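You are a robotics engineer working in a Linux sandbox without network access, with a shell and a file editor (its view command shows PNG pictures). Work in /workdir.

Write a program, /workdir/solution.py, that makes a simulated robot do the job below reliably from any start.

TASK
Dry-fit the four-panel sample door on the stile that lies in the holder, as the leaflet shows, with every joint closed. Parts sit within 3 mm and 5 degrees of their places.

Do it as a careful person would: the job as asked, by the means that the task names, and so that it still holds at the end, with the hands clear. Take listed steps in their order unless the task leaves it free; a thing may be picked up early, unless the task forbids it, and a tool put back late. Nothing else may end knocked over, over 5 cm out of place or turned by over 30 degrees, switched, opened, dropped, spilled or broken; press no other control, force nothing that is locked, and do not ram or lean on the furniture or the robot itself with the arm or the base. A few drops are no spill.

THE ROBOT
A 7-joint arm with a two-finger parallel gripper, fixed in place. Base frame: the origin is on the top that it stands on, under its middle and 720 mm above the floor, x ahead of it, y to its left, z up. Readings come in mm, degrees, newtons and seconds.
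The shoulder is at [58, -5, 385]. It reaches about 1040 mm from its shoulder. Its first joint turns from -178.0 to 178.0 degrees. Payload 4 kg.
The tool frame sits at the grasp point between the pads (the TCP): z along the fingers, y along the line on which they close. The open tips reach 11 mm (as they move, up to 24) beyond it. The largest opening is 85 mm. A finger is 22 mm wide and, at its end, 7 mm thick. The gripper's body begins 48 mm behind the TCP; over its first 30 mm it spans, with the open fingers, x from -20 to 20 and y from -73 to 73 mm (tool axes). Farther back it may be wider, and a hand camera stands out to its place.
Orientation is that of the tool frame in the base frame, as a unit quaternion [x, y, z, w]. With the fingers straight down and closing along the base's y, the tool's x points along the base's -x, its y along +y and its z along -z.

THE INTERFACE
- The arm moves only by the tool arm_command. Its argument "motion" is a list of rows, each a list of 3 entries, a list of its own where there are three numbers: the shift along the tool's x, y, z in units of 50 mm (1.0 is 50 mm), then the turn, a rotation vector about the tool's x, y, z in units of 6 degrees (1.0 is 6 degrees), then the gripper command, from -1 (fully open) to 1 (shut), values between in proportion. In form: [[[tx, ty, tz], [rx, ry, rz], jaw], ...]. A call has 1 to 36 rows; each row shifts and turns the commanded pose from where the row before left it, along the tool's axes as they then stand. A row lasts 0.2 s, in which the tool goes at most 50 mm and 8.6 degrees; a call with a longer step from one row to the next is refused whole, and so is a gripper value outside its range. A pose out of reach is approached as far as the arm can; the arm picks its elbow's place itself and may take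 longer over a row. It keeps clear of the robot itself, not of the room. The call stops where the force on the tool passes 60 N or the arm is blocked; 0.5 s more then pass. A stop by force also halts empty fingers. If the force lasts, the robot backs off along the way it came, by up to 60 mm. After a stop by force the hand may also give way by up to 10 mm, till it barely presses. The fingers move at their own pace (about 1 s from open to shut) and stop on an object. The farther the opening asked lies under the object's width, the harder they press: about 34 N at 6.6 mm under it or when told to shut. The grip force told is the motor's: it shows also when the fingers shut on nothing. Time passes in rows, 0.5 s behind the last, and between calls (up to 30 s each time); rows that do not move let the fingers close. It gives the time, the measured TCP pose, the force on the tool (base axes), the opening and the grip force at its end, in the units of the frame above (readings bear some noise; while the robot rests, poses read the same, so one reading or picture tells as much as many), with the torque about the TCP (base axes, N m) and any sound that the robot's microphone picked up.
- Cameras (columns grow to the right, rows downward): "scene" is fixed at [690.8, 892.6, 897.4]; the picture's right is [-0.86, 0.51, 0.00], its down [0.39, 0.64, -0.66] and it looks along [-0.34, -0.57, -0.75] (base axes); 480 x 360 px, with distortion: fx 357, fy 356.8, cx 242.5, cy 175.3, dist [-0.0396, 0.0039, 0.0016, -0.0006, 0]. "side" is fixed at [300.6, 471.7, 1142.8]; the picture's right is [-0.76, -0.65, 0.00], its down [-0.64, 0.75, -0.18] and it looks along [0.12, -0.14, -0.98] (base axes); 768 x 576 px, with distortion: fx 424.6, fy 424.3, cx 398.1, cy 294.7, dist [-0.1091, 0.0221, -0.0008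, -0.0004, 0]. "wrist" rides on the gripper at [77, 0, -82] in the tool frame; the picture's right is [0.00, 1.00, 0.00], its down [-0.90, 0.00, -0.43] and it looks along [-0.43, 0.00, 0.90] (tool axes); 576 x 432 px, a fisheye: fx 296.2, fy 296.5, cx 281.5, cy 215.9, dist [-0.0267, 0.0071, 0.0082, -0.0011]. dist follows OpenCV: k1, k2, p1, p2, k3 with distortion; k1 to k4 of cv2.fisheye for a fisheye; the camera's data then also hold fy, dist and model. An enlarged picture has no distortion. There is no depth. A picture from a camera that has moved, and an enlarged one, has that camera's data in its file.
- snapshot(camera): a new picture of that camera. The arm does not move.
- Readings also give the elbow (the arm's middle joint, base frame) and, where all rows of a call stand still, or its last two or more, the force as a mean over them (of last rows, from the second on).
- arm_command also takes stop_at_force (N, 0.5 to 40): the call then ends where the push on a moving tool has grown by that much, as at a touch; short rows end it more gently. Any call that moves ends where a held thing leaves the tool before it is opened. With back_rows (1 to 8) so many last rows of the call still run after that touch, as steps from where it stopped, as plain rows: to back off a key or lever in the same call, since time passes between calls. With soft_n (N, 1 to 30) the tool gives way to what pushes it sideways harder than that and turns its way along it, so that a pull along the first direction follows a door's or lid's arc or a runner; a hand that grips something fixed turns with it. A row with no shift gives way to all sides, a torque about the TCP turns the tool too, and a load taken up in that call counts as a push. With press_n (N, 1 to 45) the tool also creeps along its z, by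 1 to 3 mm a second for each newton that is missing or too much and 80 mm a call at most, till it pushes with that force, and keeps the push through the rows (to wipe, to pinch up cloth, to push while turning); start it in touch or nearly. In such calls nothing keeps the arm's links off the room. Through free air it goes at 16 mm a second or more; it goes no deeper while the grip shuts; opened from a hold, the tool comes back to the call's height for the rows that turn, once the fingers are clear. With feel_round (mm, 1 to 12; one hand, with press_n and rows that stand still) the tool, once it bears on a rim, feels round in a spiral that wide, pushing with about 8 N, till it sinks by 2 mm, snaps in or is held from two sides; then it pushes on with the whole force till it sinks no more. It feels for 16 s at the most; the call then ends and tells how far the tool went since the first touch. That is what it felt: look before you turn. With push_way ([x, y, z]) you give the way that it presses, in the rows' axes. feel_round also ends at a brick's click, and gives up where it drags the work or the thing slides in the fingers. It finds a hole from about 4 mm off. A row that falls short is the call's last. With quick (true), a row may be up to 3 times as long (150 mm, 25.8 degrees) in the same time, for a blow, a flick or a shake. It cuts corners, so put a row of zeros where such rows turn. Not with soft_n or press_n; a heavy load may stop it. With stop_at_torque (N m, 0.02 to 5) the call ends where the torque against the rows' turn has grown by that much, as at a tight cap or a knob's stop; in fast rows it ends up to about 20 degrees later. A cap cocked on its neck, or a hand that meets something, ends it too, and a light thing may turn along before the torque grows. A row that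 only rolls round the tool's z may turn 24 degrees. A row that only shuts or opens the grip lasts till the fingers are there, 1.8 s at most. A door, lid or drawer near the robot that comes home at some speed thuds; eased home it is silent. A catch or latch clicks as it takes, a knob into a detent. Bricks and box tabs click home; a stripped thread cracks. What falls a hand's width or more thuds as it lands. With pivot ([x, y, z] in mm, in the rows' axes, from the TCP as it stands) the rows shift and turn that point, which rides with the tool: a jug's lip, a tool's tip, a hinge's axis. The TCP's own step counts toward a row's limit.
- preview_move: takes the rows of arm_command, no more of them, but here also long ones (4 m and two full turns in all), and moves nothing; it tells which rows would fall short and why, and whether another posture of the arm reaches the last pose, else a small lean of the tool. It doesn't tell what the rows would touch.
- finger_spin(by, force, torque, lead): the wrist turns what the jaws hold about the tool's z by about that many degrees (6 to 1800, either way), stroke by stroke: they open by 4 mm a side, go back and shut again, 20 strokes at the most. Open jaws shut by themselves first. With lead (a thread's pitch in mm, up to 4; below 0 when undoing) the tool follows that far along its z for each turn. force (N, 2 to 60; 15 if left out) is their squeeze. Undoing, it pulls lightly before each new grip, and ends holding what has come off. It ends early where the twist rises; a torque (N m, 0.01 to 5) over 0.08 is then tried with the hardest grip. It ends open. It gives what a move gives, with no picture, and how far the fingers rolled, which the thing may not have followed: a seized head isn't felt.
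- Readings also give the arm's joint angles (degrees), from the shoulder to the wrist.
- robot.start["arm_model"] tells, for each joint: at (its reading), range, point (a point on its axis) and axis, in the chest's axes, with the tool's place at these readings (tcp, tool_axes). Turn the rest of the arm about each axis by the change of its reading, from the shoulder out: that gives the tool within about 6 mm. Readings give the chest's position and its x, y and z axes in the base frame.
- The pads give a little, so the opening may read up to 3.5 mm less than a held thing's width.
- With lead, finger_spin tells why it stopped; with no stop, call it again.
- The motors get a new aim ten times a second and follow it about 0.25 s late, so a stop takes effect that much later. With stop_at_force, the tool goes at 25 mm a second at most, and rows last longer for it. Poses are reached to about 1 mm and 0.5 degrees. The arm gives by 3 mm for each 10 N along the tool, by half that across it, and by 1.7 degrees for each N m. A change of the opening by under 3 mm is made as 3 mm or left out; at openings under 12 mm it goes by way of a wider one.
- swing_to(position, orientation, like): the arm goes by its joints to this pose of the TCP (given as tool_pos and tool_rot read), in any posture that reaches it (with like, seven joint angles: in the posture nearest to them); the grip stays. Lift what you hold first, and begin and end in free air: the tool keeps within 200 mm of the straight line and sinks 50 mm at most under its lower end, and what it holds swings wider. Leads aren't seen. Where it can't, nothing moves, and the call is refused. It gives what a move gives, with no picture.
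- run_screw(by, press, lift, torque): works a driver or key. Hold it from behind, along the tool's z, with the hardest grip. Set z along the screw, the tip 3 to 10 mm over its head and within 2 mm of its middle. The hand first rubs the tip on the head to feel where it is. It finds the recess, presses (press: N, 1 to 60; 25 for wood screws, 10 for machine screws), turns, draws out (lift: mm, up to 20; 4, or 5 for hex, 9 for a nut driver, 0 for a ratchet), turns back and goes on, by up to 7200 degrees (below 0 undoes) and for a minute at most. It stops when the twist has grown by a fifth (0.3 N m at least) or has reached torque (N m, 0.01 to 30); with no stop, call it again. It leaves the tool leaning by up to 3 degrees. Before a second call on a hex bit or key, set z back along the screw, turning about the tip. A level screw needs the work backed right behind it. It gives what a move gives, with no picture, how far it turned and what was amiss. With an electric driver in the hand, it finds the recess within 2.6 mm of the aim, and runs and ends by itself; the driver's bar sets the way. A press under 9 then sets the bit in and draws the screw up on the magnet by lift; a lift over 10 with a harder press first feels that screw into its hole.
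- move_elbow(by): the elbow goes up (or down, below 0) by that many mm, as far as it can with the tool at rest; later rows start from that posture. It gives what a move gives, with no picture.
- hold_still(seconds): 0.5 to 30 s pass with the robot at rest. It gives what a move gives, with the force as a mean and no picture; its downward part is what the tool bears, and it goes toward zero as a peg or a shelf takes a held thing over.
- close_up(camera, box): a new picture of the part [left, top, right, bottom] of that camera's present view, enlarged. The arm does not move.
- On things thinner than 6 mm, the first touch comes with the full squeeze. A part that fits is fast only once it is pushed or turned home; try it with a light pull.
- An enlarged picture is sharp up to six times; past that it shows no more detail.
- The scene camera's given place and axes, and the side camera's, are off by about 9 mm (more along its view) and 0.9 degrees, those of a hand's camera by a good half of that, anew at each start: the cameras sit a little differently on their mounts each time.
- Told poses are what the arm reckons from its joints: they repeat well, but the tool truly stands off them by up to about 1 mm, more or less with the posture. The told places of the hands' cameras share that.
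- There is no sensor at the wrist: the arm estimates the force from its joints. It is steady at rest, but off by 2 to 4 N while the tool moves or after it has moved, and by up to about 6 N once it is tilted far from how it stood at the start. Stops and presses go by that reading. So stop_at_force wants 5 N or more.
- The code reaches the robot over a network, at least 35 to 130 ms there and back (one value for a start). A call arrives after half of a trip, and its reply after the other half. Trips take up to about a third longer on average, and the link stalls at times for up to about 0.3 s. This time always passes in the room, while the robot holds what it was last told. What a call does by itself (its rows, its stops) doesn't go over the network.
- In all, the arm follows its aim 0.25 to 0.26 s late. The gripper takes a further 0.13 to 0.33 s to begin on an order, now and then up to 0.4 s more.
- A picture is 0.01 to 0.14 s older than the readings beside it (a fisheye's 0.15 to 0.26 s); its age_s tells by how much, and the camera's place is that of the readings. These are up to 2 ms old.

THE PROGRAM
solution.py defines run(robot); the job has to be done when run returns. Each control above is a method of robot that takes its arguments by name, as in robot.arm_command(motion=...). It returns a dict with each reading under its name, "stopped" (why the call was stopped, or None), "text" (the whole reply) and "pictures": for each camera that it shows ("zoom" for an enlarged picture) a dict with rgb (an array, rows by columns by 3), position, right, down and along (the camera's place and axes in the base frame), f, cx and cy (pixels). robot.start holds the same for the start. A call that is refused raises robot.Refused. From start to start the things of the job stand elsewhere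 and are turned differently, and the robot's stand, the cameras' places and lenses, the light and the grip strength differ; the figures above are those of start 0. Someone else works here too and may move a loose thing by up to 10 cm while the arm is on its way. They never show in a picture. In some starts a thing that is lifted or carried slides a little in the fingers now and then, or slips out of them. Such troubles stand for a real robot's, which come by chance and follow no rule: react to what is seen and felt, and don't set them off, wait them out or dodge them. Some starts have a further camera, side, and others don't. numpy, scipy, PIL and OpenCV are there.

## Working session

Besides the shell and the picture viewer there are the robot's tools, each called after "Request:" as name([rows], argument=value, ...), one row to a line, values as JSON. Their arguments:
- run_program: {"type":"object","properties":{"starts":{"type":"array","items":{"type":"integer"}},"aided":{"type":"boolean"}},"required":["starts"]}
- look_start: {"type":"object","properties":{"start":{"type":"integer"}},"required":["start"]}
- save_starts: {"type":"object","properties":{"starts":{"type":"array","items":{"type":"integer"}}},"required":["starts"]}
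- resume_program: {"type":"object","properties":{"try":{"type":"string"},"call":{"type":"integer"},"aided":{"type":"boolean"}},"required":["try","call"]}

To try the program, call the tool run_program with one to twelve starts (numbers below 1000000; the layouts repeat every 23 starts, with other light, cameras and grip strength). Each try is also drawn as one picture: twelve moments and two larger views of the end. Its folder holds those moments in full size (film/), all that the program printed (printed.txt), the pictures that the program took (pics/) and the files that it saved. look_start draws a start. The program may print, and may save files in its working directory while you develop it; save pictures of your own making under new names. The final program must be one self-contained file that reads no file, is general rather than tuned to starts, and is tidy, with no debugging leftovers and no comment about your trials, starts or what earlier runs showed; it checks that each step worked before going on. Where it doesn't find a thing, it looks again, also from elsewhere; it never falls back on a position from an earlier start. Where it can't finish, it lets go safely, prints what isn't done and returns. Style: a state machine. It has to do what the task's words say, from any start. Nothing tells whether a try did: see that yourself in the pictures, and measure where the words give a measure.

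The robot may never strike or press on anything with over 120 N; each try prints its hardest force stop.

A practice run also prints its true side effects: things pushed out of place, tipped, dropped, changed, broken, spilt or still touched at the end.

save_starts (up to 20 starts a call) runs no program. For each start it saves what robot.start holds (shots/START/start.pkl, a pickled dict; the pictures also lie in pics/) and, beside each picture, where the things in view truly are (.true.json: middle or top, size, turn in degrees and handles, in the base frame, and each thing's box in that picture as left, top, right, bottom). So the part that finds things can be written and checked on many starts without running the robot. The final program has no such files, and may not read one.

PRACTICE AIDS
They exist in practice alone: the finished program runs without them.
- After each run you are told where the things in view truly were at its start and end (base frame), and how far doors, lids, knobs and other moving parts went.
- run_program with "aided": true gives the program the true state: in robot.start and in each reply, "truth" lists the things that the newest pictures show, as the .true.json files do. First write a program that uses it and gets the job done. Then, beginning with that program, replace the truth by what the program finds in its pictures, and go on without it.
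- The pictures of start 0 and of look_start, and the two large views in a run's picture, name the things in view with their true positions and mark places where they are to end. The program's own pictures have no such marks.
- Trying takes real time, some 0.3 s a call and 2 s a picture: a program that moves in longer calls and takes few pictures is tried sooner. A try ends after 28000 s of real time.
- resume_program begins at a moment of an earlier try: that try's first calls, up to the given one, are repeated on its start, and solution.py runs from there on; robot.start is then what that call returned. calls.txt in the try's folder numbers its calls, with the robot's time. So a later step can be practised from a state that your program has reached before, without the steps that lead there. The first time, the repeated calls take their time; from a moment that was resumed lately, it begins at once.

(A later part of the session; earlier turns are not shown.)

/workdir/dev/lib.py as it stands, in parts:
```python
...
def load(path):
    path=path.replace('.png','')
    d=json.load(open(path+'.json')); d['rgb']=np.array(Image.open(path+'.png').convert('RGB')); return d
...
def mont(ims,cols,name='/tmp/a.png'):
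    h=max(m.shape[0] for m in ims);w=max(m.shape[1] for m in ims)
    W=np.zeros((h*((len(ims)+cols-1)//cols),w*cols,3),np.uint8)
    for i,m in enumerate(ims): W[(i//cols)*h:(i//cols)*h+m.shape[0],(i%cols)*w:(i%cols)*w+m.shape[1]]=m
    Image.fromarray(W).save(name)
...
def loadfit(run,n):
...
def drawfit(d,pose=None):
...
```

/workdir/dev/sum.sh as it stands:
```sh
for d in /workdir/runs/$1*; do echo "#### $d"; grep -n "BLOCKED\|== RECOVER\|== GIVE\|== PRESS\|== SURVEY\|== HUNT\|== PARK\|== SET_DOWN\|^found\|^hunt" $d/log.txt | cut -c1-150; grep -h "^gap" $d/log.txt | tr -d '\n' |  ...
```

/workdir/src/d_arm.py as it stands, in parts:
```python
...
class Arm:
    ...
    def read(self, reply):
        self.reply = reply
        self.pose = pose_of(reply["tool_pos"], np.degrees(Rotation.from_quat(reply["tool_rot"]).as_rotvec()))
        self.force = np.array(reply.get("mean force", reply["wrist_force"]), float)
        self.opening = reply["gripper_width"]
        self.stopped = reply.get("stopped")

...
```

Request:
run_program(starts=[3,6,7,8,9,10,11])

```text
start 3: the program ran to its end; ended at 941 s after 476 calls; force stops 0; side effects: none; picture: runs/024_start3/film.png
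truly, at the start (base frame, mm): door stile middle [349.0, 273.0, 20.0], turned 91.0 degrees; wide door rail middle [186.0, -90.0, 104.0], turned 84.0 degrees; lock rail middle [385.0, -110.0, 104.0], turned 84.0 degrees; narrow door rail middle [285.0, -100.0, 104.0], turned 84.0 degrees; short raised panel middle [372.0, 652.0, 47.0], turned 104.0 degrees; short raised panel middle [255.0, 623.0, 47.0], turned 104.0 degrees; short muntin middle [413.0, 388.0, 15.0], turned 92.0 degrees; long raised panel middle [313.0, 638.0, 47.0], turned 104.0 degrees; long raised panel middle [197.0, 608.0, 47.0], turned 104.0 degrees; long muntin middle [422.0, 146.0, 15.0], turned 89.0 degrees; door stile middle [265.0, 270.0, 32.0], turned 90.0 degrees; rail block middle [285.0, -100.0, 17.0], turned 84.0 degrees
truly, at the end (base frame, mm): door stile middle [333.0, 274.0, 19.0], turned 90.0 degrees; wide door rail middle [265.0, 100.0, 122.0], turned 90.0 degrees; lock rail middle [265.0, 255.0, 122.0], turned 90.0 degrees; narrow door rail middle [265.0, 450.0, 122.0], turned 90.0 degrees; short raised panel middle [265.0, 180.0, 79.0], turned -90.0 degrees; short raised panel middle [266.0, 180.0, 164.0], turned -90.0 degrees; short muntin middle [265.0, 180.0, 122.0], turned 90.0 degrees; long raised panel middle [266.0, 355.0, 164.0], turned -90.0 degrees; long raised panel middle [265.0, 355.0, 79.0], turned -90.0 degrees; long muntin middle [265.0, 355.0, 122.0], turned 90.0 degrees; door stile middle [265.0, 270.0, 32.0], turned 90.0 degrees
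CARRY: the arm stopped short: stopped in row 3: the held thing left the tool; the commanded pose is now the measured one
CARRY: the arm stopped short: stopped in row 4: the held thing left the tool; the commanded pose is now the measured one
No grip on the top stile (step 6) is within reach.
No grip on the top stile (step 6) is within reach.
No grip on the top stile (step 6) is within reach.
Not done, still to fit: top stile (step 6).

start 6: the program ran to its end; ended at 675 s after 451 calls; force stops 0; side effects: none; picture: runs/024_start6/film.png
truly, at the start (base frame, mm): door stile middle [365.0, 259.0, 20.0], turned 92.0 degrees; wide door rail middle [204.0, -123.0, 104.0], turned 111.0 degrees; lock rail middle [390.0, -50.0, 104.0], turned 111.0 degrees; narrow door rail middle [297.0, -87.0, 104.0], turned 111.0 degrees; short raised panel middle [332.0, 587.0, 47.0], turned 82.0 degrees; short raised panel middle [213.0, 604.0, 47.0], turned 82.0 degrees; short muntin middle [429.0, 444.0, 15.0], turned 80.0 degrees; long raised panel middle [272.0, 595.0, 47.0], turned 82.0 degrees; long raised panel middle [153.0, 613.0, 47.0], turned 82.0 degrees; long muntin middle [425.0, 206.0, 15.0], turned 84.0 degrees; door stile middle [265.0, 270.0, 32.0], turned 90.0 degrees; rail block middle [297.0, -87.0, 17.0], turned 111.0 degrees
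truly, at the end (base frame, mm): door stile middle [266.0, 271.0, 212.0], turned 90.0 degrees; wide door rail middle [265.0, 101.0, 122.0], turned 90.0 degrees; lock rail middle [265.0, 256.0, 122.0], turned 90.0 degrees; narrow door rail middle [266.0, 451.0, 122.0], turned 90.0 degrees; short raised panel middle [265.0, 181.0, 79.0], turned -90.0 degrees; short raised panel middle [265.0, 181.0, 164.0], turned -90.0 degrees; short muntin middle [265.0, 181.0, 122.0], turned 90.0 degrees; long raised panel middle [266.0, 356.0, 164.0], turned 90.0 degrees; long raised panel middle [265.0, 355.0, 79.0], turned -90.0 degrees; long muntin middle [266.0, 356.0, 122.0], turned 90.0 degrees; door stile middle [265.0, 270.0, 32.0], turned 90.0 degrees
The door is fitted, with every joint closed.

start 7: the program ran to its end; ended at 846 s after 533 calls; force stops 0; side effects: none; picture: runs/024_start7/film.png
truly, at the start (base frame, mm): door stile middle [388.0, -142.0, 20.0], turned 45.0 degrees; wide door rail middle [-54.0, -225.0, 104.0], turned 59.0 degrees; lock rail middle [117.0, -330.0, 104.0], turned 59.0 degrees; narrow door rail middle [31.0, -278.0, 104.0], turned 59.0 degrees; short raised panel middle [624.0, 156.0, 47.0], turned 68.0 degrees; short raised panel middle [513.0, 202.0, 47.0], turned 68.0 degrees; short muntin middle [530.0, -84.0, 15.0], turned 35.0 degrees; long raised panel middle [569.0, 179.0, 47.0], turned 68.0 degrees; long raised panel middle [458.0, 224.0, 47.0], turned 68.0 degrees; long muntin middle [369.0, -231.0, 15.0], turned 47.0 degrees; door stile middle [308.0, -67.0, 32.0], turned 45.0 degrees
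truly, at the end (base frame, mm): door stile middle [308.0, -66.0, 212.0], turned 45.0 degrees; wide door rail middle [188.0, -186.0, 122.0], turned 45.0 degrees; lock rail middle [297.0, -77.0, 122.0], turned 45.0 degrees; narrow door rail middle [435.0, 61.0, 122.0], turned 45.0 degrees; short raised panel middle [245.0, -130.0, 164.0], turned -135.0 degrees; short raised panel middle [244.0, -130.0, 79.0], turned 45.0 degrees; short muntin middle [245.0, -130.0, 122.0], turned 45.0 degrees; long raised panel middle [368.0, -6.0, 164.0], turned 45.0 degrees; long raised panel middle [368.0, -6.0, 79.0], turned 45.0 degrees; long muntin middle [368.0, -6.0, 122.0], turned -135.0 degrees; door stile middle [308.0, -66.0, 32.0], turned 45.0 degrees
CALIBRATE: the arm stopped short: None
GRASP: the part is not in the fingers as it should be
The door is fitted, with every joint closed.

start 8: the program ran to its end; ended at 679 s after 439 calls; force stops 0; side effects: none; picture: runs/024_start8/film.png
truly, at the start (base frame, mm): door stile middle [357.0, 260.0, 20.0], turned 89.0 degrees; wide door rail middle [189.0, -48.0, 104.0], turned 91.0 degrees; lock rail middle [389.0, -45.0, 104.0], turned 91.0 degrees; narrow door rail middle [289.0, -46.0, 104.0], turned 91.0 degrees; short raised panel middle [346.0, 654.0, 47.0], turned 87.0 degrees; short raised panel middle [226.0, 661.0, 47.0], turned 87.0 degrees; short muntin middle [429.0, 420.0, 15.0], turned 74.0 degrees; long raised panel middle [286.0, 658.0, 47.0], turned 87.0 degrees; long raised panel middle [166.0, 665.0, 47.0], turned 87.0 degrees; long muntin middle [430.0, 237.0, 15.0], turned 93.0 degrees; door stile middle [265.0, 270.0, 32.0], turned 90.0 degrees; leaflet middle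 [17.0, 509.0, 133.0], turned 89.0 degrees; panel stand middle [256.0, 659.0, 10.0], turned 87.0 degrees
truly, at the end (base frame, mm): door stile middle [265.0, 271.0, 212.0], turned 90.0 degrees; wide door rail middle [265.0, 100.0, 122.0], turned 90.0 degrees; lock rail middle [265.0, 255.0, 122.0], turned 90.0 degrees; narrow door rail middle [265.0, 450.0, 122.0], turned 90.0 degrees; short raised panel middle [265.0, 180.0, 79.0], turned -90.0 degrees; short raised panel middle [265.0, 181.0, 164.0], turned -90.0 degrees; short muntin middle [265.0, 181.0, 122.0], turned 90.0 degrees; long raised panel middle [265.0, 355.0, 164.0], turned -90.0 degrees; long raised panel middle [265.0, 355.0, 79.0], turned -90.0 degrees; long muntin middle [265.0, 356.0, 122.0], turned 90.0 degrees; door stile middle [265.0, 270.0, 32.0], turned 90.0 degrees
The door is fitted, with every joint closed.

start 9: the program ran to its end; ended at 769 s after 540 calls; force stops 0; side effects: none; picture: runs/024_start9/film.png
truly, at the start (base frame, mm): door stile middle [363.0, 268.0, 20.0], turned 94.0 degrees; wide door rail middle [171.0, -198.0, 104.0], turned 117.0 degrees; lock rail middle [350.0, -107.0, 104.0], turned 117.0 degrees; narrow door rail middle [261.0, -153.0, 104.0], turned 117.0 degrees; short raised panel middle [394.0, 585.0, 47.0], turned 78.0 degrees; short raised panel middle [277.0, 611.0, 47.0], turned 78.0 degrees; short muntin middle [427.0, 344.0, 15.0], turned 92.0 degrees; long raised panel middle [335.0, 598.0, 47.0], turned 78.0 degrees; long raised panel middle [218.0, 623.0, 47.0], turned 78.0 degrees; long muntin middle [424.0, 153.0, 15.0], turned 86.0 degrees; door stile middle [265.0, 220.0, 32.0], turned 90.0 degrees
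truly, at the end (base frame, mm): door stile middle [265.0, 221.0, 212.0], turned 90.0 degrees; wide door rail middle [265.0, 51.0, 122.0], turned 90.0 degrees; lock rail middle [265.0, 206.0, 122.0], turned 90.0 degrees; narrow door rail middle [265.0, 401.0, 122.0], turned 90.0 degrees; short raised panel middle [265.0, 131.0, 164.0], turned -90.0 degrees; short raised panel middle [265.0, 131.0, 79.0], turned -90.0 degrees; short muntin middle [265.0, 131.0, 122.0], turned 90.0 degrees; long raised panel middle [265.0, 306.0, 164.0], turned 90.0 degrees; long raised panel middle [265.0, 306.0, 79.0], turned -90.0 degrees; long muntin middle [265.0, 307.0, 122.0], turned 90.0 degrees; door stile middle [265.0, 220.0, 32.0], turned 90.0 degrees
The door is fitted, with every joint closed.

start 10: the program ran to its end; ended at 865 s after 456 calls; force stops 0; side effects: none; picture: runs/024_start10/film.png
truly, at the start (base frame, mm): door stile middle [366.0, 314.0, 20.0], turned 88.0 degrees; wide door rail middle [205.0, -72.0, 104.0], turned 75.0 degrees; lock rail middle [398.0, -123.0, 104.0], turned 75.0 degrees; narrow door rail middle [302.0, -98.0, 104.0], turned 75.0 degrees; short raised panel middle [361.0, 657.0, 47.0], turned 86.0 degrees; short raised panel middle [242.0, 666.0, 47.0], turned 86.0 degrees; short muntin middle [431.0, 382.0, 15.0], turned 91.0 degrees; long raised panel middle [302.0, 661.0, 47.0], turned 86.0 degrees; long raised panel middle [182.0, 670.0, 47.0], turned 86.0 degrees; long muntin middle [428.0, 137.0, 15.0], turned 98.0 degrees; door stile middle [265.0, 270.0, 32.0], turned 90.0 degrees
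truly, at the end (base frame, mm): door stile middle [393.0, 316.0, 13.0], turned 89.0 degrees; wide door rail middle [265.0, 100.0, 122.0], turned 90.0 degrees; lock rail middle [265.0, 255.0, 122.0], turned 90.0 degrees; narrow door rail middle [265.0, 450.0, 122.0], turned 90.0 degrees; short raised panel middle [265.0, 180.0, 79.0], turned -90.0 degrees; short raised panel middle [265.0, 180.0, 164.0], turned -90.0 degrees; short muntin middle [265.0, 180.0, 122.0], turned 90.0 degrees; long raised panel middle [265.0, 355.0, 164.0], turned -90.0 degrees; long raised panel middle [265.0, 355.0, 79.0], turned -90.0 degrees; long muntin middle [265.0, 355.0, 122.0], turned 90.0 degrees; door stile middle [265.0, 270.0, 32.0], turned 90.0 degrees
CARRY: the arm stopped short: stopped in row 5: the held thing left the tool; the commanded pose is now the measured one
No grip on the top stile (step 6) is within reach.
No grip on the top stile (step 6) is within reach.
No grip on the top stile (step 6) is within reach.
Not done, still to fit: top stile (step 6).

start 11: the program ran to its end; ended at 991 s after 631 calls; force stops 0; side effects: none; picture: runs/024_start11/film.png
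truly, at the start (base frame, mm): door stile middle [372.0, 302.0, 20.0], turned 91.0 degrees; wide door rail middle [167.0, -107.0, 104.0], turned 103.0 degrees; lock rail middle [362.0, -60.0, 104.0], turned 103.0 degrees; narrow door rail middle [265.0, -83.0, 104.0], turned 103.0 degrees; short raised panel middle [410.0, 648.0, 47.0], turned 92.0 degrees; short raised panel middle [290.0, 644.0, 47.0], turned 92.0 degrees; short muntin middle [421.0, 382.0, 15.0], turned 91.0 degrees; long raised panel middle [350.0, 646.0, 47.0], turned 92.0 degrees; long raised panel middle [230.0, 642.0, 47.0], turned 92.0 degrees; long muntin middle [438.0, 186.0, 15.0], turned 87.0 degrees; door stile middle [265.0, 270.0, 32.0], turned 90.0 degrees; leaflet middle [0.0, 608.0, 133.0], turned 91.0 degrees
truly, at the end (base frame, mm): door stile middle [265.0, 271.0, 212.0], turned 90.0 degrees; wide door rail middle [265.0, 101.0, 122.0], turned 90.0 degrees; lock rail middle [265.0, 256.0, 122.0], turned 90.0 degrees; narrow door rail middle [265.0, 451.0, 122.0], turned 90.0 degrees; short raised panel middle [265.0, 181.0, 164.0], turned -90.0 degrees; short raised panel middle [265.0, 181.0, 79.0], turned -90.0 degrees; short muntin middle [265.0, 181.0, 122.0], turned 90.0 degrees; long raised panel middle [265.0, 356.0, 164.0], turned -90.0 degrees; long raised panel middle [265.0, 355.0, 79.0], turned -90.0 degrees; long muntin middle [265.0, 356.0, 122.0], turned 90.0 degrees; door stile middle [265.0, 271.0, 32.0], turned 90.0 degrees
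FIND_DOOR: the arm stopped short: stopped in row 3: the arm was blocked (arm near the robot's body); the commanded pose is now the measured one
The door is fitted, with every joint closed.
```

```bash
cd /workdir && sh dev/sum.sh 024 | cut -c1-170 | grep -v "== SURVEY  " | head -120
```

```text
#### /workdir/runs/024_start10
427:BLOCKED at [-0.73 -0.05 62.2  -0.06  0.77  0.19] 63.5 [-0.99  0.02  3.08]
470:== RECOVER top stile (step 6) 656.3 [66.8, 40.4, 25.4, 99.3, -12.2, 51.3, -130.1]
471:== SURVEY top stile (step 6) 664.0 [69.4, 28.4, 29.1, 88.6, -6.6, 73.3, -132.7]
476:== HUNT top stile (step 6) 679.9 [71.3, 45.8, 5.8, 39.0, -4.4, 83.4, 1.6]
478:hunt top stile (step 6) [ 387.  315.   21. -124.  127.   -6.] #146
481:found [390.9 316.5  12.5  64.  -65.6 -73.5] 0.9849082600268092 [0.9  0.97 0.99 0.98 0.97 0.95] #147
484:== SURVEY top stile (step 6) 700.9 [46.5, 26.9, -7.7, 94.1, 7.4, 60.0, 76.8]
489:== HUNT top stile (step 6) 753.5 [74.6, 26.1, -9.7, 74.6, 5.4, 67.9, -4.0]
491:hunt top stile (step 6) [393. 313.  23. -35. -36.  84.] #149
494:found [390.8 316.6  12.7  63.9 -65.5 -73.5] 0.9883462118869121 [0.91 0.97 0.99 0.99 0.98 0.95] #150
497:== SURVEY top stile (step 6) 773.7 [39.8, 28.0, -16.6, 93.1, 12.1, 61.0, 72.6]
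502:== HUNT top stile (step 6) 815.9 [51.6, 33.1, -11.0, 63.2, 7.2, 72.1, -4.5]
504:hunt top stile (step 6) [ 314.  287.   59. -123. -126.   26.] #152
507:found [391.7 316.1  11.8 -70.5  72.5 -68.9] 0.7783329535630727 [0.98 0.68 0.83 0.89 0.85 0.77] #153
510:== GIVE_UP top stile (step 6) 833.9 [35.6, 18.2, -29.1, 102.5, 13.2, 63.0, 68.9]
 [0.26 0.31] [0.06 0.16] [-0.26 -0.31] [-0.05  0.33] [0.18 0.67] [1.4  1.03] [-0.02 -0.22] [0.22 0.85] [0.3  0.64]
CARRY: the arm stopped short: stopped in row 5: the held thing left the tool; the commanded pose is now the measured one
No grip on the top stile (step 6) is within reach.
No grip on the top stile (step 6) is within reach.
No grip on the top stile (step 6) is within reach.
Not done, still to fit: top stile (step 6).
#### /workdir/runs/024_start11
2:== RECOVER  3.1 [80.8, 22.0, -6.4, 88.0, 2.6, 70.2, 92.4]
498:== PRESS top stile (step 6) 722.6 [32.9, 36.7, 7.2, 68.7, -17.3, 101.9, -25.9]
507:== PRESS top stile (step 6) 742.9 [33.3, 36.8, 8.1, 68.6, -17.8, 102.3, -25.2]
516:== PRESS top stile (step 6) 762.2 [34.8, 36.8, 10.8, 68.9, -19.0, 102.4, -24.2]
583:== PRESS top stile (step 6) 854.3 [39.5, 37.3, 20.2, 69.1, -22.9, 103.9, -20.2]
592:== PRESS top stile (step 6) 874.6 [41.1, 37.4, 22.9, 69.3, -23.8, 104.3, -19.3]
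601:== PRESS top stile (step 6) 894.3 [43.3, 37.9, 27.4, 69.5, -25.7, 105.0, -17.5]
659:== PRESS top stile (step 6) 975.2 [49.4, 40.4, 40.6, 69.4, -31.4, 108.4, -11.8]
 [0.52 0.58] [0.42 0.55] [0.26 0.41] [-0.3  -0.03] [-0.1   0.57] [0.05 0.58] [0.11 0.72] [0.18 0.62] [0.24 0.67] [1.85 3.78] [1.79 3.91] [1.69 3.74] [1.84 4.08] [1.9  4.2
FIND_DOOR: the arm stopped short: stopped in row 3: the arm was blocked (arm near the robot's body); the commanded pose is now the measured one
The door is fitted, with every joint closed.
#### /workdir/runs/024_start3
190:BLOCKED at [ -1.33   0.63 147.27   0.13   1.44   0.09] 148.0 [0.63 0.58 3.66]
313:== RECOVER short muntin (step 4) 428.6 [61.8, 54.7, 17.8, 84.9, -5.8, 53.0, -134.1]
314:== SURVEY short muntin (step 4) 437.0 [63.3, 37.3, 21.5, 72.3, -2.0, 82.7, -132.5]
322:== HUNT short muntin (step 4) 457.1 [68.8, 45.7, -0.7, 39.1, 0.3, 82.9, 0.1]
324:hunt short muntin (step 4) [415. 388.  23. -16.  -7.  91.] #124
327:found [ 413.8  385.5   15.2 -125.  -129.4    0.1] 0.9568150845926616 [0.83 0.98 0.97 0.99 0.93 0.95] #125
528:== RECOVER top stile (step 6) 734.7 [51.1, 37.5, 2.0, 105.4, 9.2, 46.3, 34.3]
529:== SURVEY top stile (step 6) 742.5 [49.7, 23.4, 0.0, 94.0, 8.3, 71.7, 37.7]
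534:== HUNT top stile (step 6) 765.5 [68.1, 46.0, -3.0, 38.7, 2.1, 83.3, -0.5]
536:hunt top stile (step 6) [330. 273.  21. 124. 125.   7.] #197
539:found [333.4 273.2  18.4  54.5 -54.6 -77.5] 0.9904731935237779 [0.97 0.99 0.99 1.   0.99 0.99] #198
542:== SURVEY top stile (step 6) 784.4 [39.4, 20.2, -20.1, 106.6, 11.7, 55.6, 70.5]
547:== HUNT top stile (step 6) 832.3 [60.9, 29.1, -32.9, 74.1, 18.2, 69.5, -12.9]
549:hunt top stile (step 6) [ 228.  290.   43.  125. -127.    4.] #200
552:found [237.  288.4  20.6  59.6 -60.1 -74.7] 0.9059334298118669 [0.75 0.87 0.91 0.8  0.86 0.84] #201
555:== SURVEY top stile (step 6) 850.3 [31.6, 17.3, -48.7, 111.6, 18.5, 59.2, 61.2]
560:== HUNT top stile (step 6) 889.1 [41.2, 36.1, -32.5, 62.7, 21.3, 74.1, -12.7]
563:hunt top stile (step 6) [334. 274.  24. 116. 117.  19.] #203
566:found [333.6 273.5  18.2 -54.7 -54.5  77.5] 0.992248576438532 [0.98 0.99 0.99 1.   0.99 0.99] #204
569:== GIVE_UP top stile (step 6) 909.3 [33.6, 21.5, -27.5, 105.5, 15.0, 56.9, 67.5]
 [-0.46 -0.42] [-0.3  -0.27] [-0.43 -0.41] [0.46 0.31] [1.72 1.74] [0.32 0.49] [0.9 1. ] [0.65 0.52] [0.42 0.64]
CARRY: the arm stopped short: stopped in row 3: the held thing left the tool; the commanded pose is now the measured one
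CARRY: the arm stopped short: stopped in row 4: the held thing left the tool; the commanded pose is now the measured one
No grip on the top stile (step 6) is within reach.
No grip on the top stile (step 6) is within reach.
No grip on the top stile (step 6) is within reach.
Not done, still to fit: top stile (step 6).
#### /workdir/runs/024_start6
323:BLOCKED at [ 0.76 -0.37 84.49  0.13 -0.22 -0.13] 85.5 [-2.62 -2.96  8.25]
397:BLOCKED at [-0.98 -0.09 61.99 -0.01  1.62 -0.27] 63.5 [-1.13 -3.64  5.34]
 [-0.54 -0.49] [-0.62 -0.49] [-0.53 -0.45] [-0.02  0.28] [0.37 0.12] [0.56 0.87] [0.46 0.69] [0.36 0.53] [0.39 0.45] [0.92 0.85]
The door is fitted, with every joint closed.
#### /workdir/runs/024_start7
5:== RECOVER  34.3 [-175.5, -44.4, -89.2, 110.9, -40.2, 80.0, 87.9]
343:== RECOVER long muntin (step 4) 531.5 [-51.0, 52.0, 1.2, 117.6, -46.7, 17.7, -35.7]
344:== SURVEY long muntin (step 4) 540.5 [-32.7, 16.8, 24.4, 105.5, -20.7, 63.6, -66.6]
383:BLOCKED at [ 0.55 -0.44 84.48 -0.15 -0.65  0.01] 85.5 [-1.41 -2.2   7.81]
400:BLOCKED at [ 0.36 -0.41 84.76 -0.2  -0.64  0.03] 85.5 [ 0.29 -0.53  8.98]
 [0.07 0.21] [0.2  0.38] [-0.13  0.08] [0.06 0.52] [0.15 0.07] [0.05 0.22] [-0.04  0.35] [0.08 0.72] [0.38 0.43] [ 0.58 -1.54]
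CALIBRATE: the arm stopped short: None
GRASP: the part is not in the fingers as it should be
The door is fitted, with every joint closed.
#### /workdir/runs/024_start8
 [-0.08 -0.05] [-0.54 -0.51] [-0.18 -0.18] [0.19 0.2 ] [0.23 0.54] [ 0.25 -0.06] [0.57 0.51] [0.42 0.45] [0.46 0.34] [-3.12 -1.82]
The door is fitted, with every joint closed.
#### /workdir/runs/024_start9
233:BLOCKED at [ -0.78   0.19 146.41   0.14   0.59   0.21] 148.0 [ 0.21 -0.96  6.65]
259:BLOCKED at [ -1.3    0.16 146.48  -0.7    1.39  -0.  ] 148.0 [ 0.21 -2.1   7.09]
279:BLOCKED at [ -2.11   1.25 146.31  -0.16   1.5   -0.1 ] 148.0 [ 0.55 -1.63  3.57]
295:BLOCKED at [ -0.67  -0.76 146.48  -0.09   0.53   0.06] 148.0 [ 1.52 -0.48  5.54]
561:BLOCKED at [ 0.04 -0.39 15.49  0.08  0.35 -0.12] 16.3 [ 1.63 -1.55  6.62]
 [0.24 0.34] [0.64 0.82] [0.1 0.3] [0.04 0.01] [-0.03  0.44] [0.07 0.21] [0.51 0.25] [0.2  0.17] [-0.04  0.32] [0.61 1.51]
The door is fitted, with every joint closed.
```

View /workdir/runs/024_start3/film.png

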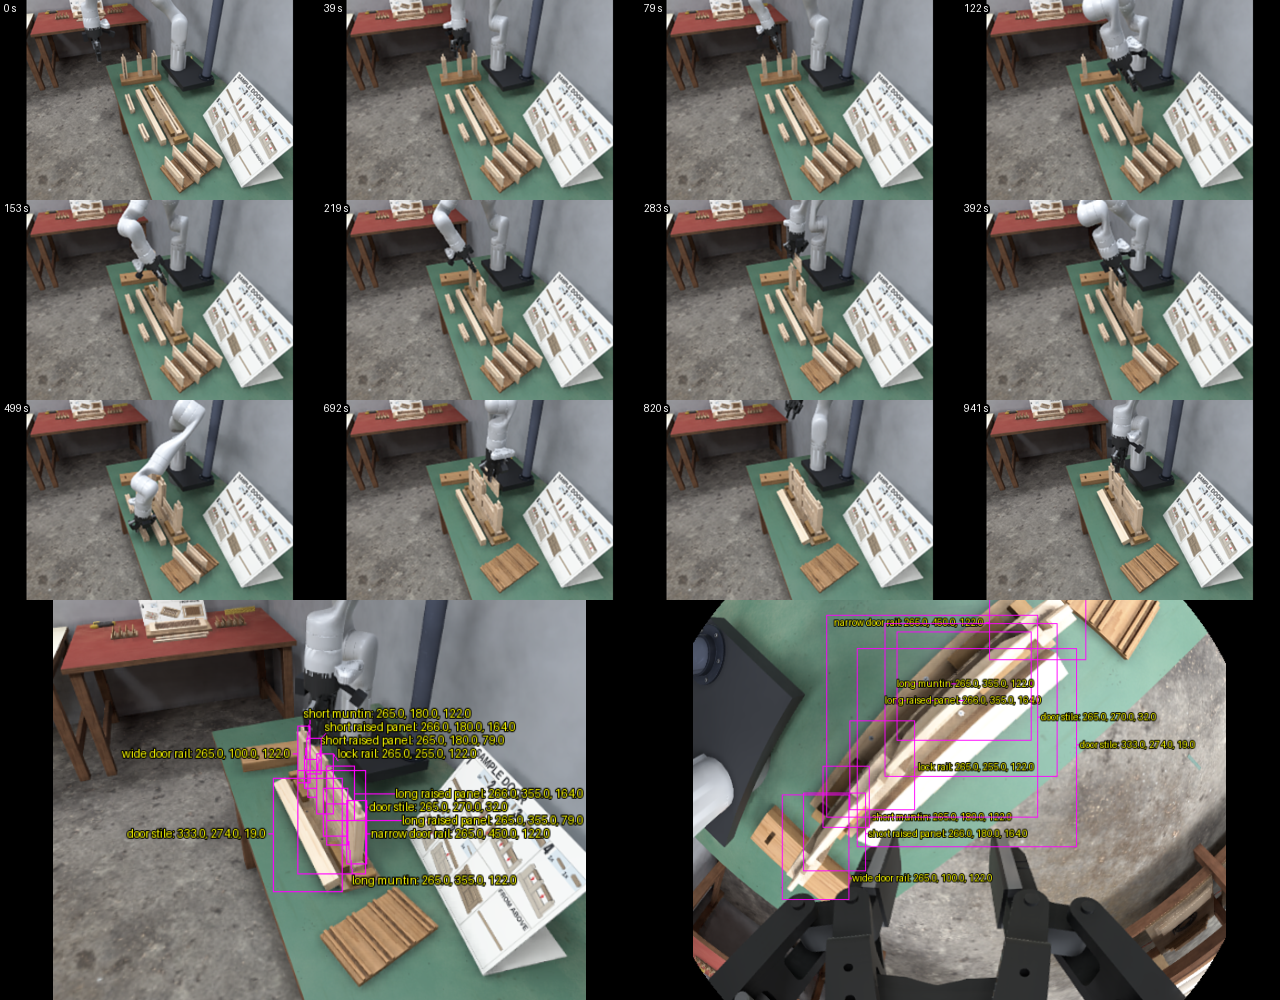

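```bash
cd /workdir && head -12 runs/024_start7/log.txt | cut -c1-200; head -22 runs/024_start7/calls.txt | cut -c1-200; echo; head -6 runs/024_start11/log.txt | cut -c1-200; head -8 runs/024_start11/calls.txt | cut -c1-200; python3 - <<'E'
import pickle
for s in (7,11,2,0):
    st=pickle.load(open(f'/workdir/shots/{s}/start.pkl','rb')); print(s,st['tool_pos'],st['tool_rot'],st['joint angles'],st['elbow'])
print(st['arm_model']['range'])
E
```

```text
== FIND_DOOR  0.0 [-39.0, 37.0, 6.6, 80.9, -4.4, 62.3, -133.7]
elbow 84.14144363788819 [-119.4, -8.8, -107.7, 98.8, -6.8, 86.5, 13.8] None [-0.08  0.19  0.17  0.21 -0.15  0.25]
== CALIBRATE  14.8 [-119.4, -8.8, -107.7, 98.8, -6.8, 86.5, 13.8]
elbow 85.86573929900953 [-155.4, -29.9, -166.9, 118.1, 6.5, 31.4, -88.3] None [ 0.06  0.14  0.17  0.07 -0.01  0.21]
== RECOVER  34.3 [-175.5, -44.4, -89.2, 110.9, -40.2, 80.0, 87.9]
== FIND_DOOR  45.2 [-48.6, 12.1, -0.9, 107.9, 0.4, 67.1, 35.6]
== CALIBRATE  68.0 [-8.3, 4.4, -13.3, 98.1, 0.9, 85.5, -1.0]
   fit [-3.69 -7.46  2.58 -0.1   0.13 -0.89] sup [0.99 1.   1.   1.   1.   1.  ] seen [ 15. 130. 106. 102.  63.  80.] score 1.0 #1
   fit [-1.88 -3.54  1.77  0.11  0.08 -0.89] sup [1. 1. 1. 1. 1. 1.] seen [ 11. 154.  59. 135.  29.  80.] score 1.0 #2
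   fit [-7.13 -0.48  0.86  0.08 -0.03 -1.09] sup [0.93 1.   1.   1.   1.   1.  ] seen [ 12. 135. 110. 104.  63.  75.] score 0.99 #3
   fit [-1.97  1.16  2.75  0.2  -0.42 -0.93] sup [1. 1. 1. 1. 1. 1.] seen [ 12. 152.  40. 119.  29. 100.] score 1.0 #4
   fit [-3.18 -2.91 -2.13 -0.1   0.14 -0.59] sup [1. 1. 1. 1. 1. 1.] seen [ 12. 152. 164.  68.  83.  76.] score 1.0 #5
1 0.1 s snapshot
2 9.4 s arm_command
3 9.5 s snapshot
4 12.5 s arm_command
5 14.8 s move_elbow
6 14.9 s snapshot
7 19.2 s arm_command
8 22.1 s move_elbow
9 22.1 s close_up
10 25.7 s arm_command
11 25.8 s close_up
12 29.2 s arm_command
13 29.2 s close_up
14 32.2 s arm_command
15 32.3 s close_up
16 34.3 s arm_command
17 36.4 s hold_still
18 37.9 s arm_command
19 38.9 s arm_command
20 45.2 s swing_to
21 48.0 s arm_command
22 48.1 s snapshot

== FIND_DOOR  0.0 [81.0, 21.9, -6.2, 88.1, 2.5, 70.1, 92.5]
== RECOVER  3.1 [80.8, 22.0, -6.4, 88.0, 2.6, 70.2, 92.4]
== FIND_DOOR  7.9 [80.4, 20.4, -7.0, 82.8, 2.5, 77.0, 92.5]
== CALIBRATE  38.4 [43.3, 9.4, -23.3, 98.7, 5.1, 60.6, -4.8]
elbow 27.54039195347957 [50.6, 33.1, -20.2, 89.2, 1.5, 57.5, 78.4] None [ 0.25 -0.47 -0.27  0.09 -0.2  -0.16]
   fit [ 1.79 -0.98  0.28 -0.01  0.05 -0.61] sup [1. 1. 1. 1. 1. 1.] seen [ 15. 129. 109.  95.  63.  77.] score 1.0 #1
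1 0.1 s snapshot
2 3.1 s arm_command
3 5.2 s hold_still
4 6.9 s arm_command
5 7.9 s arm_command
6 15.9 s arm_command
7 17.9 s arm_command
8 18.1 s snapshot
7 [450.9, -360.2, 264.4] [0.0, 1.0, 0.0, 0.0] [-39.0, 37.0, 6.6, 80.9, -4.4, 62.3, -133.7] [253.9, -164.0, 720.0]
11 [96.0, 449.8, 359.3] [0.0, 1.0, 0.0, 0.0] [81.0, 21.9, -6.2, 88.1, 2.5, 70.1, 92.5] [90.0, 154.0, 775.0]
2 [469.8, -271.3, 361.8] [0.001, 1.0, 0.0, -0.001] [-16.0, 28.1, 28.5, 80.3, -13.4, 75.0, -135.0] [251.0, -60.9, 755.1]
0 [541.3, 50.0, 309.2] [0.0, 1.0, 0.0, 0.001] [-26.9, 40.8, -58.2, 86.0, 35.5, 73.0, 144.5] [298.0, -130.0, 706.8]
[[-175.0, 175.0], [-126.0, 126.0], [-175.0, 175.0], [2.0, 145.0], [-175.0, 175.0], [-117.0, 117.0], [-175.0, 175.0]]
```

View /workdir/runs/024_start7/film.png

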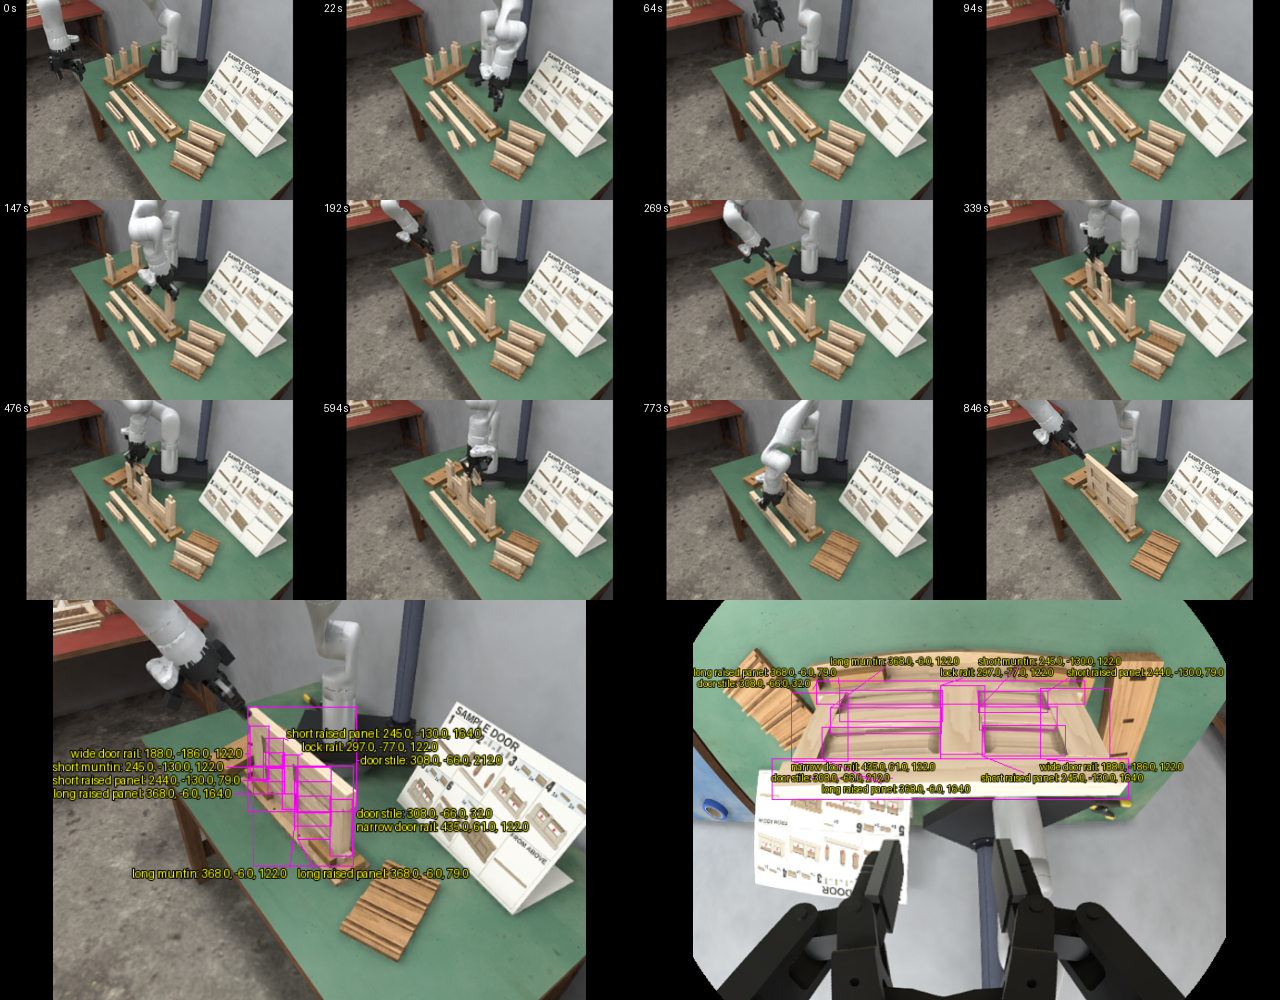

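```bash
cd /workdir && sed -n 486,506p runs/024_start11/log.txt | cut -c1-200; tail -12 runs/024_start11/log.txt | cut -c1-200; echo; tail -12 runs/024_start8/log.txt | cut -c1-200;  echo; tail -9 runs/024_start7/log.txt | cut -c1-200; sed -n 330,345p runs/024_start7/log.txt | cut -c1-200
```

```text
== LOWER top stile (step 6) 698.7 [68.6, 23.2, 13.8, 113.2, 0.9, 51.9, -146.2]
      steer [ 0.   0.  -3.5] [ 0.12  0.1  -4.23 -0.02  0.1  -0.21] [-2.8 -1.4  9.4]
seated at [-0.12 -0.1   0.73  0.02 -0.1   0.21] [-2.77 -1.45  9.38] stopped in row 5: the force on the tool changed by as much as was asked; the commanded pose now lies on the row's line, as far along
== RELEASE top stile (step 6) 701.2 [68.3, 24.6, 13.6, 113.9, 0.5, 50.0, -145.8]
== INSPECT top stile (step 6) 706.3 [69.1, 18.5, 14.2, 109.0, 1.8, 60.9, -146.3]
   fit [ 0.01  1.69 -0.01  0.2   0.    0.01] sup [0.01 0.58 0.01 0.55 0.01 0.59] seen [ 51. 295.  27. 212.  21. 168.] score 0.51 #148
   fit [ 0.01  0.7  -0.15  0.11 -0.09  0.03] sup [0.7  0.72 0.55 0.57 0.49 0.77] seen [246. 379. 164. 209.  61. 264.] score 0.68 #149
   fit [-0.28 -0.32  0.13  0.34 -0.14  0.02] sup [1.   0.99 0.99 1.   0.98 0.98] seen [ 54. 384. 359. 102. 133. 161.] score 0.99 #150
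   fit [ 0.65 -0.23 -2.13 -0.12 -0.01  0.02] sup [0.7  0.79 0.63 0.53 0.56 0.76] seen [370. 408. 151. 147. 182. 240.] score 0.75 #151
   fit [ 0.    0.72 -0.14  0.11 -0.09  0.03] sup [0.7  0.72 0.54 0.57 0.49 0.78] seen [248. 384. 164. 211.  62. 266.] score 0.69 #152
   fit [ 2.37 -2.81  2.81  0.62 -0.26 -0.14] sup [0.95 0.97 0.97 0.99 0.95 0.96] seen [123. 944. 921. 241. 318. 380.] score 0.96 #153
gap [1.85 3.78]
== PRESS top stile (step 6) 722.6 [32.9, 36.7, 7.2, 68.7, -17.3, 101.9, -25.9]
== INSPECT top stile (step 6) 732.0 [52.6, 27.2, -14.1, 95.8, 7.5, 58.0, 20.7]
   fit [-0.06  1.24  0.06  0.14  0.   -0.01] sup [0.   0.56 0.   0.54 0.01 0.55] seen [ 50. 284.  26. 210.  20. 160.] score 0.48 #154
   fit [ 0.11  0.67 -0.    0.09 -0.08  0.02] sup [0.69 0.72 0.55 0.58 0.49 0.77] seen [246. 379. 164. 209.  62. 264.] score 0.68 #155
   fit [-0.24 -0.29  0.03  0.35 -0.15  0.01] sup [1.   0.99 1.   1.   0.99 0.99] seen [ 54. 384. 358. 102. 133. 161.] score 1.0 #156
   fit [ 0.99 -0.42 -2.1  -0.09 -0.01  0.03] sup [0.7  0.8  0.64 0.56 0.58 0.77] seen [397. 441. 162. 169. 202. 256.] score 0.76 #157
   fit [ 0.08  0.73 -0.09  0.1  -0.09  0.02] sup [0.7  0.73 0.56 0.57 0.5  0.78] seen [248. 384. 164. 211.  62. 266.] score 0.69 #158
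   fit [ 2.53 -2.87  2.85  0.68 -0.29 -0.17] sup [0.94 0.98 0.98 0.99 0.96 0.96] seen [123. 952. 929. 241. 323. 383.] score 0.97 #159
gap [1.79 3.91]
   fit [ 1.29 -0.32 -1.55 -0.09 -0.01  0.02] sup [0.68 0.76 0.57 0.5  0.54 0.74] seen [392. 444. 168. 172. 203. 258.] score 0.72 #223
   fit [ 0.58  0.65 -0.07  0.12 -0.09  0.04] sup [0.71 0.73 0.55 0.57 0.5  0.78] seen [247. 382. 163. 210.  62. 266.] score 0.69 #224
   fit [ 1.78 -2.08  2.03  0.58 -0.21 -0.12] sup [0.95 0.96 0.97 0.99 0.95 0.94] seen [123. 945. 923. 240. 320. 381.] score 0.96 #225
gap [1.25 2.81]
== PRESS top stile (step 6) 975.2 [49.4, 40.4, 40.6, 69.4, -31.4, 108.4, -11.8]
== INSPECT top stile (step 6) 984.8 [76.9, 26.1, 21.4, 95.7, -10.6, 60.1, 37.1]
   fit [0.02 2.75 0.06 0.5  0.   0.  ] sup [0.01 0.66 0.01 0.58 0.01 0.63] seen [ 48. 344.  26. 213.  18. 182.] score 0.64 #226
   fit [ 0.65  0.61 -0.04  0.12 -0.08  0.05] sup [0.71 0.72 0.54 0.57 0.49 0.78] seen [245. 379. 163. 209.  62. 264.] score 0.69 #227
   fit [ 0.12 -0.55  0.29  0.38 -0.15 -0.02] sup [1.   0.99 0.99 1.   0.98 0.99] seen [ 66. 686. 401. 198. 150. 261.] score 1.0 #228
gap [-0.26  0.84]
== CHOOSE top stile (step 6) 988.7 [42.0, 19.3, 6.4, 85.6, -13.4, 91.6, 146.0]
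== CLEAR top stile (step 6) 988.7 [42.0, 19.3, 6.4, 85.6, -13.4, 91.6, 146.0]

   fit [ 0.71  0.34  2.12 -0.03  0.01 -0.09] sup [0.72 0.68 0.36 0.52 0.43 0.69] seen [208. 246.  97. 142.  56. 213.] score 0.66 #153
   fit [ 0.22 -0.06 -1.4   0.08 -0.09 -0.08] sup [0.99 0.93 0.9  0.89 0.91 0.95] seen [109. 556. 523. 148. 244. 279.] score 0.75 #154
   fit [  0.2   -0.08 -13.38   0.08  -0.08  -0.08] sup [0.99 0.93 0.9  0.89 0.91 0.95] seen [109. 570. 536. 149. 252. 288.] score 0.75 #155
   fit [ 0.55 -0.18 14.59  0.18 -0.21 -0.21] sup [0.26 0.55 0.56 0.2  0.59 0.52] seen [104. 493. 458.  93. 197. 244.] score 0.42 #156
   fit [ 1.14  0.04 -1.45 -0.02 -0.02  0.02] sup [0.52 0.61 0.3  0.5  0.41 0.65] seen [ 92. 227.  69. 123.  85. 140.] score 0.61 #157
   fit [ 0.69  0.31  2.04 -0.05  0.02 -0.09] sup [0.72 0.68 0.37 0.52 0.43 0.68] seen [205. 242.  95. 140.  56. 211.] score 0.66 #158
   fit [ 1.32  1.18 -2.5  -0.03 -0.18 -0.18] sup [0.98 0.95 0.93 0.93 0.94 0.96] seen [173. 943. 766. 254. 353. 452.] score 0.83 #159
   fit [  1.29   1.16 -14.47  -0.03  -0.18  -0.18] sup [0.98 0.95 0.93 0.93 0.94 0.96] seen [173. 943. 766. 254. 353. 452.] score 0.84 #160
   fit [ 0.61  0.92 13.5   0.76  0.08  0.08] sup [0.29 0.59 0.6  0.32 0.63 0.52] seen [169. 925. 698. 190. 311. 446.] score 0.52 #161
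gap [-3.12 -1.82]
== CHOOSE top stile (step 6) 675.8 [42.6, 17.9, -8.2, 85.8, 0.3, 84.1, -15.5]
== CLEAR top stile (step 6) 675.8 [42.6, 17.9, -8.2, 85.8, 0.3, 84.1, -15.5]

   fit [ 0.12  3.1  -0.18  0.19 -0.   -0.  ] sup [0.01 0.37 0.01 0.41 0.01 0.39] seen [ 49. 363.  26. 231.  18. 187.] score 0.3 #175
   fit [ 2.09 -0.26 -2.82  0.16 -0.03  0.02] sup [0.74 0.65 0.38 0.53 0.44 0.71] seen [167. 455. 150. 223.  45. 284.] score 0.63 #176
   fit [-0.24  0.17  4.22  0.32 -0.05 -0.02] sup [0.98 0.99 0.99 1.   0.99 1.  ] seen [ 45. 374. 274. 112.  97. 157.] score 0.99 #177
   fit [ 1.37  0.18 -1.76 -0.02 -0.03 -0.01] sup [0.74 0.76 0.49 0.55 0.55 0.77] seen [325. 284. 109. 138. 167. 208.] score 0.75 #178
   fit [ 2.02 -0.21 -2.83  0.17 -0.03  0.02] sup [0.74 0.65 0.41 0.53 0.45 0.71] seen [168. 456. 149. 224.  45. 284.] score 0.63 #179
   fit [-5.49  3.58 -0.48 -0.03  0.29  0.24] sup [0.86 0.98 0.98 0.99 0.96 0.97] seen [ 99. 723. 635. 226. 209. 289.] score 0.95 #180
gap [ 0.58 -1.54]
== CHOOSE top stile (step 6) 844.0 [-5.3, 36.4, 45.6, 78.9, -22.5, 105.2, 6.7]
== CLEAR top stile (step 6) 844.0 [-5.3, 36.4, 45.6, 78.9, -22.5, 105.2, 6.7]
   fit [ 0.59 -0.38 -0.11  0.06  0.03 -0.23] sup [1.   1.   1.   1.   1.   0.99] seen [ 16. 151.  19. 142.  11.  74.] score 1.0 #96
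== GRASP long muntin (step 4) 523.5 [-26.4, 30.9, 16.6, 116.8, -34.3, 38.2, -64.3]
   fit [-0.41 -0.35 -0.1   0.08  0.09  0.  ] sup [0.99 0.99 1.   1.   0.99 0.99] seen [ 19. 160.  25. 124.  18.  67.] score 0.99 #97
opening 26.1 force [ 0.53 -0.69  0.54] off [-0.04 -0.64 -0.03 -0.14  0.22 -0.36]
   fit [ 1.81  0.6  -0.42 -0.25 -0.46  0.12] sup [0.01 0.62 0.15 0.7  0.08 0.52] seen [ 20. 126.  28.  88.  17.  67.] score 0.46 #98
   fit [ 0.9  -0.12  4.06 -0.14  0.69 -0.15] sup [0.01 0.29 0.05 0.37 0.03 0.21] seen [ 20. 117.  30.  79.  17.  64.] score 0.24 #99
   fit [ 0.48  1.39  3.87 -0.47  2.82 -0.64] sup [0.02 0.57 0.14 0.63 0.08 0.56] seen [ 21. 107.  25.  66.  16.  63.] score 0.41 #100
   fit [ 0.53  0.57 -0.98  0.03 -0.83 -0.84] sup [0.02 0.33 0.12 0.4  0.06 0.22] seen [ 18. 119.  17.  85.  11.  59.] score 0.29 #101
   fit [-0.7   0.26  3.68 -0.19  2.68  0.19] sup [0.04 0.38 0.17 0.43 0.16 0.39] seen [20. 90. 22. 49. 16. 58.] score 0.33 #102
   fit [ 0.24  0.39 -2.56 -0.29 -0.31 -0.06] sup [0.   0.29 0.06 0.33 0.01 0.27] seen [ 17. 114.  22.  86.   8.  50.] score 0.25 #103
   fit [ 1.61 -5.85 -3.07  0.21 -1.66  0.06] sup [0.04 0.34 0.21 0.34 0.14 0.29] seen [ 11. 127.  25.  99.  15.  60.] score 0.36 #104
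   fit [ 1.05  0.16  0.18 -0.13  0.37  0.32] sup [0.06 0.34 0.06 0.35 0.05 0.34] seen [19. 64. 22. 29. 17. 47.] score 0.26 #105
   fit [-0.14  0.4  -0.82 -0.25  0.   -0.06] sup [0.   0.28 0.03 0.32 0.01 0.28] seen [18. 91. 45. 73.  9. 41.] score 0.23 #106
== RECOVER long muntin (step 4) 531.5 [-51.0, 52.0, 1.2, 117.6, -46.7, 17.7, -35.7]
== SURVEY long muntin (step 4) 540.5 [-32.7, 16.8, 24.4, 105.5, -20.7, 63.6, -66.6]
survey #107
```

```bash
cd /workdir && cat > dev/t31.py <<'E'
exec(open('/workdir/dev/off.py').read())
ims=[]
for a in sys.argv[2:]:
    run,n=a.split(':'); ims+=drawfit(loadfit(run,int(n)))
mont(ims,int(sys.argv[1]))
E
python3 dev/t31.py 3 024_start11:148 024_start11:149 024_start11:151 024_start7:97 024_start7:98
```

```text
(no output)
```

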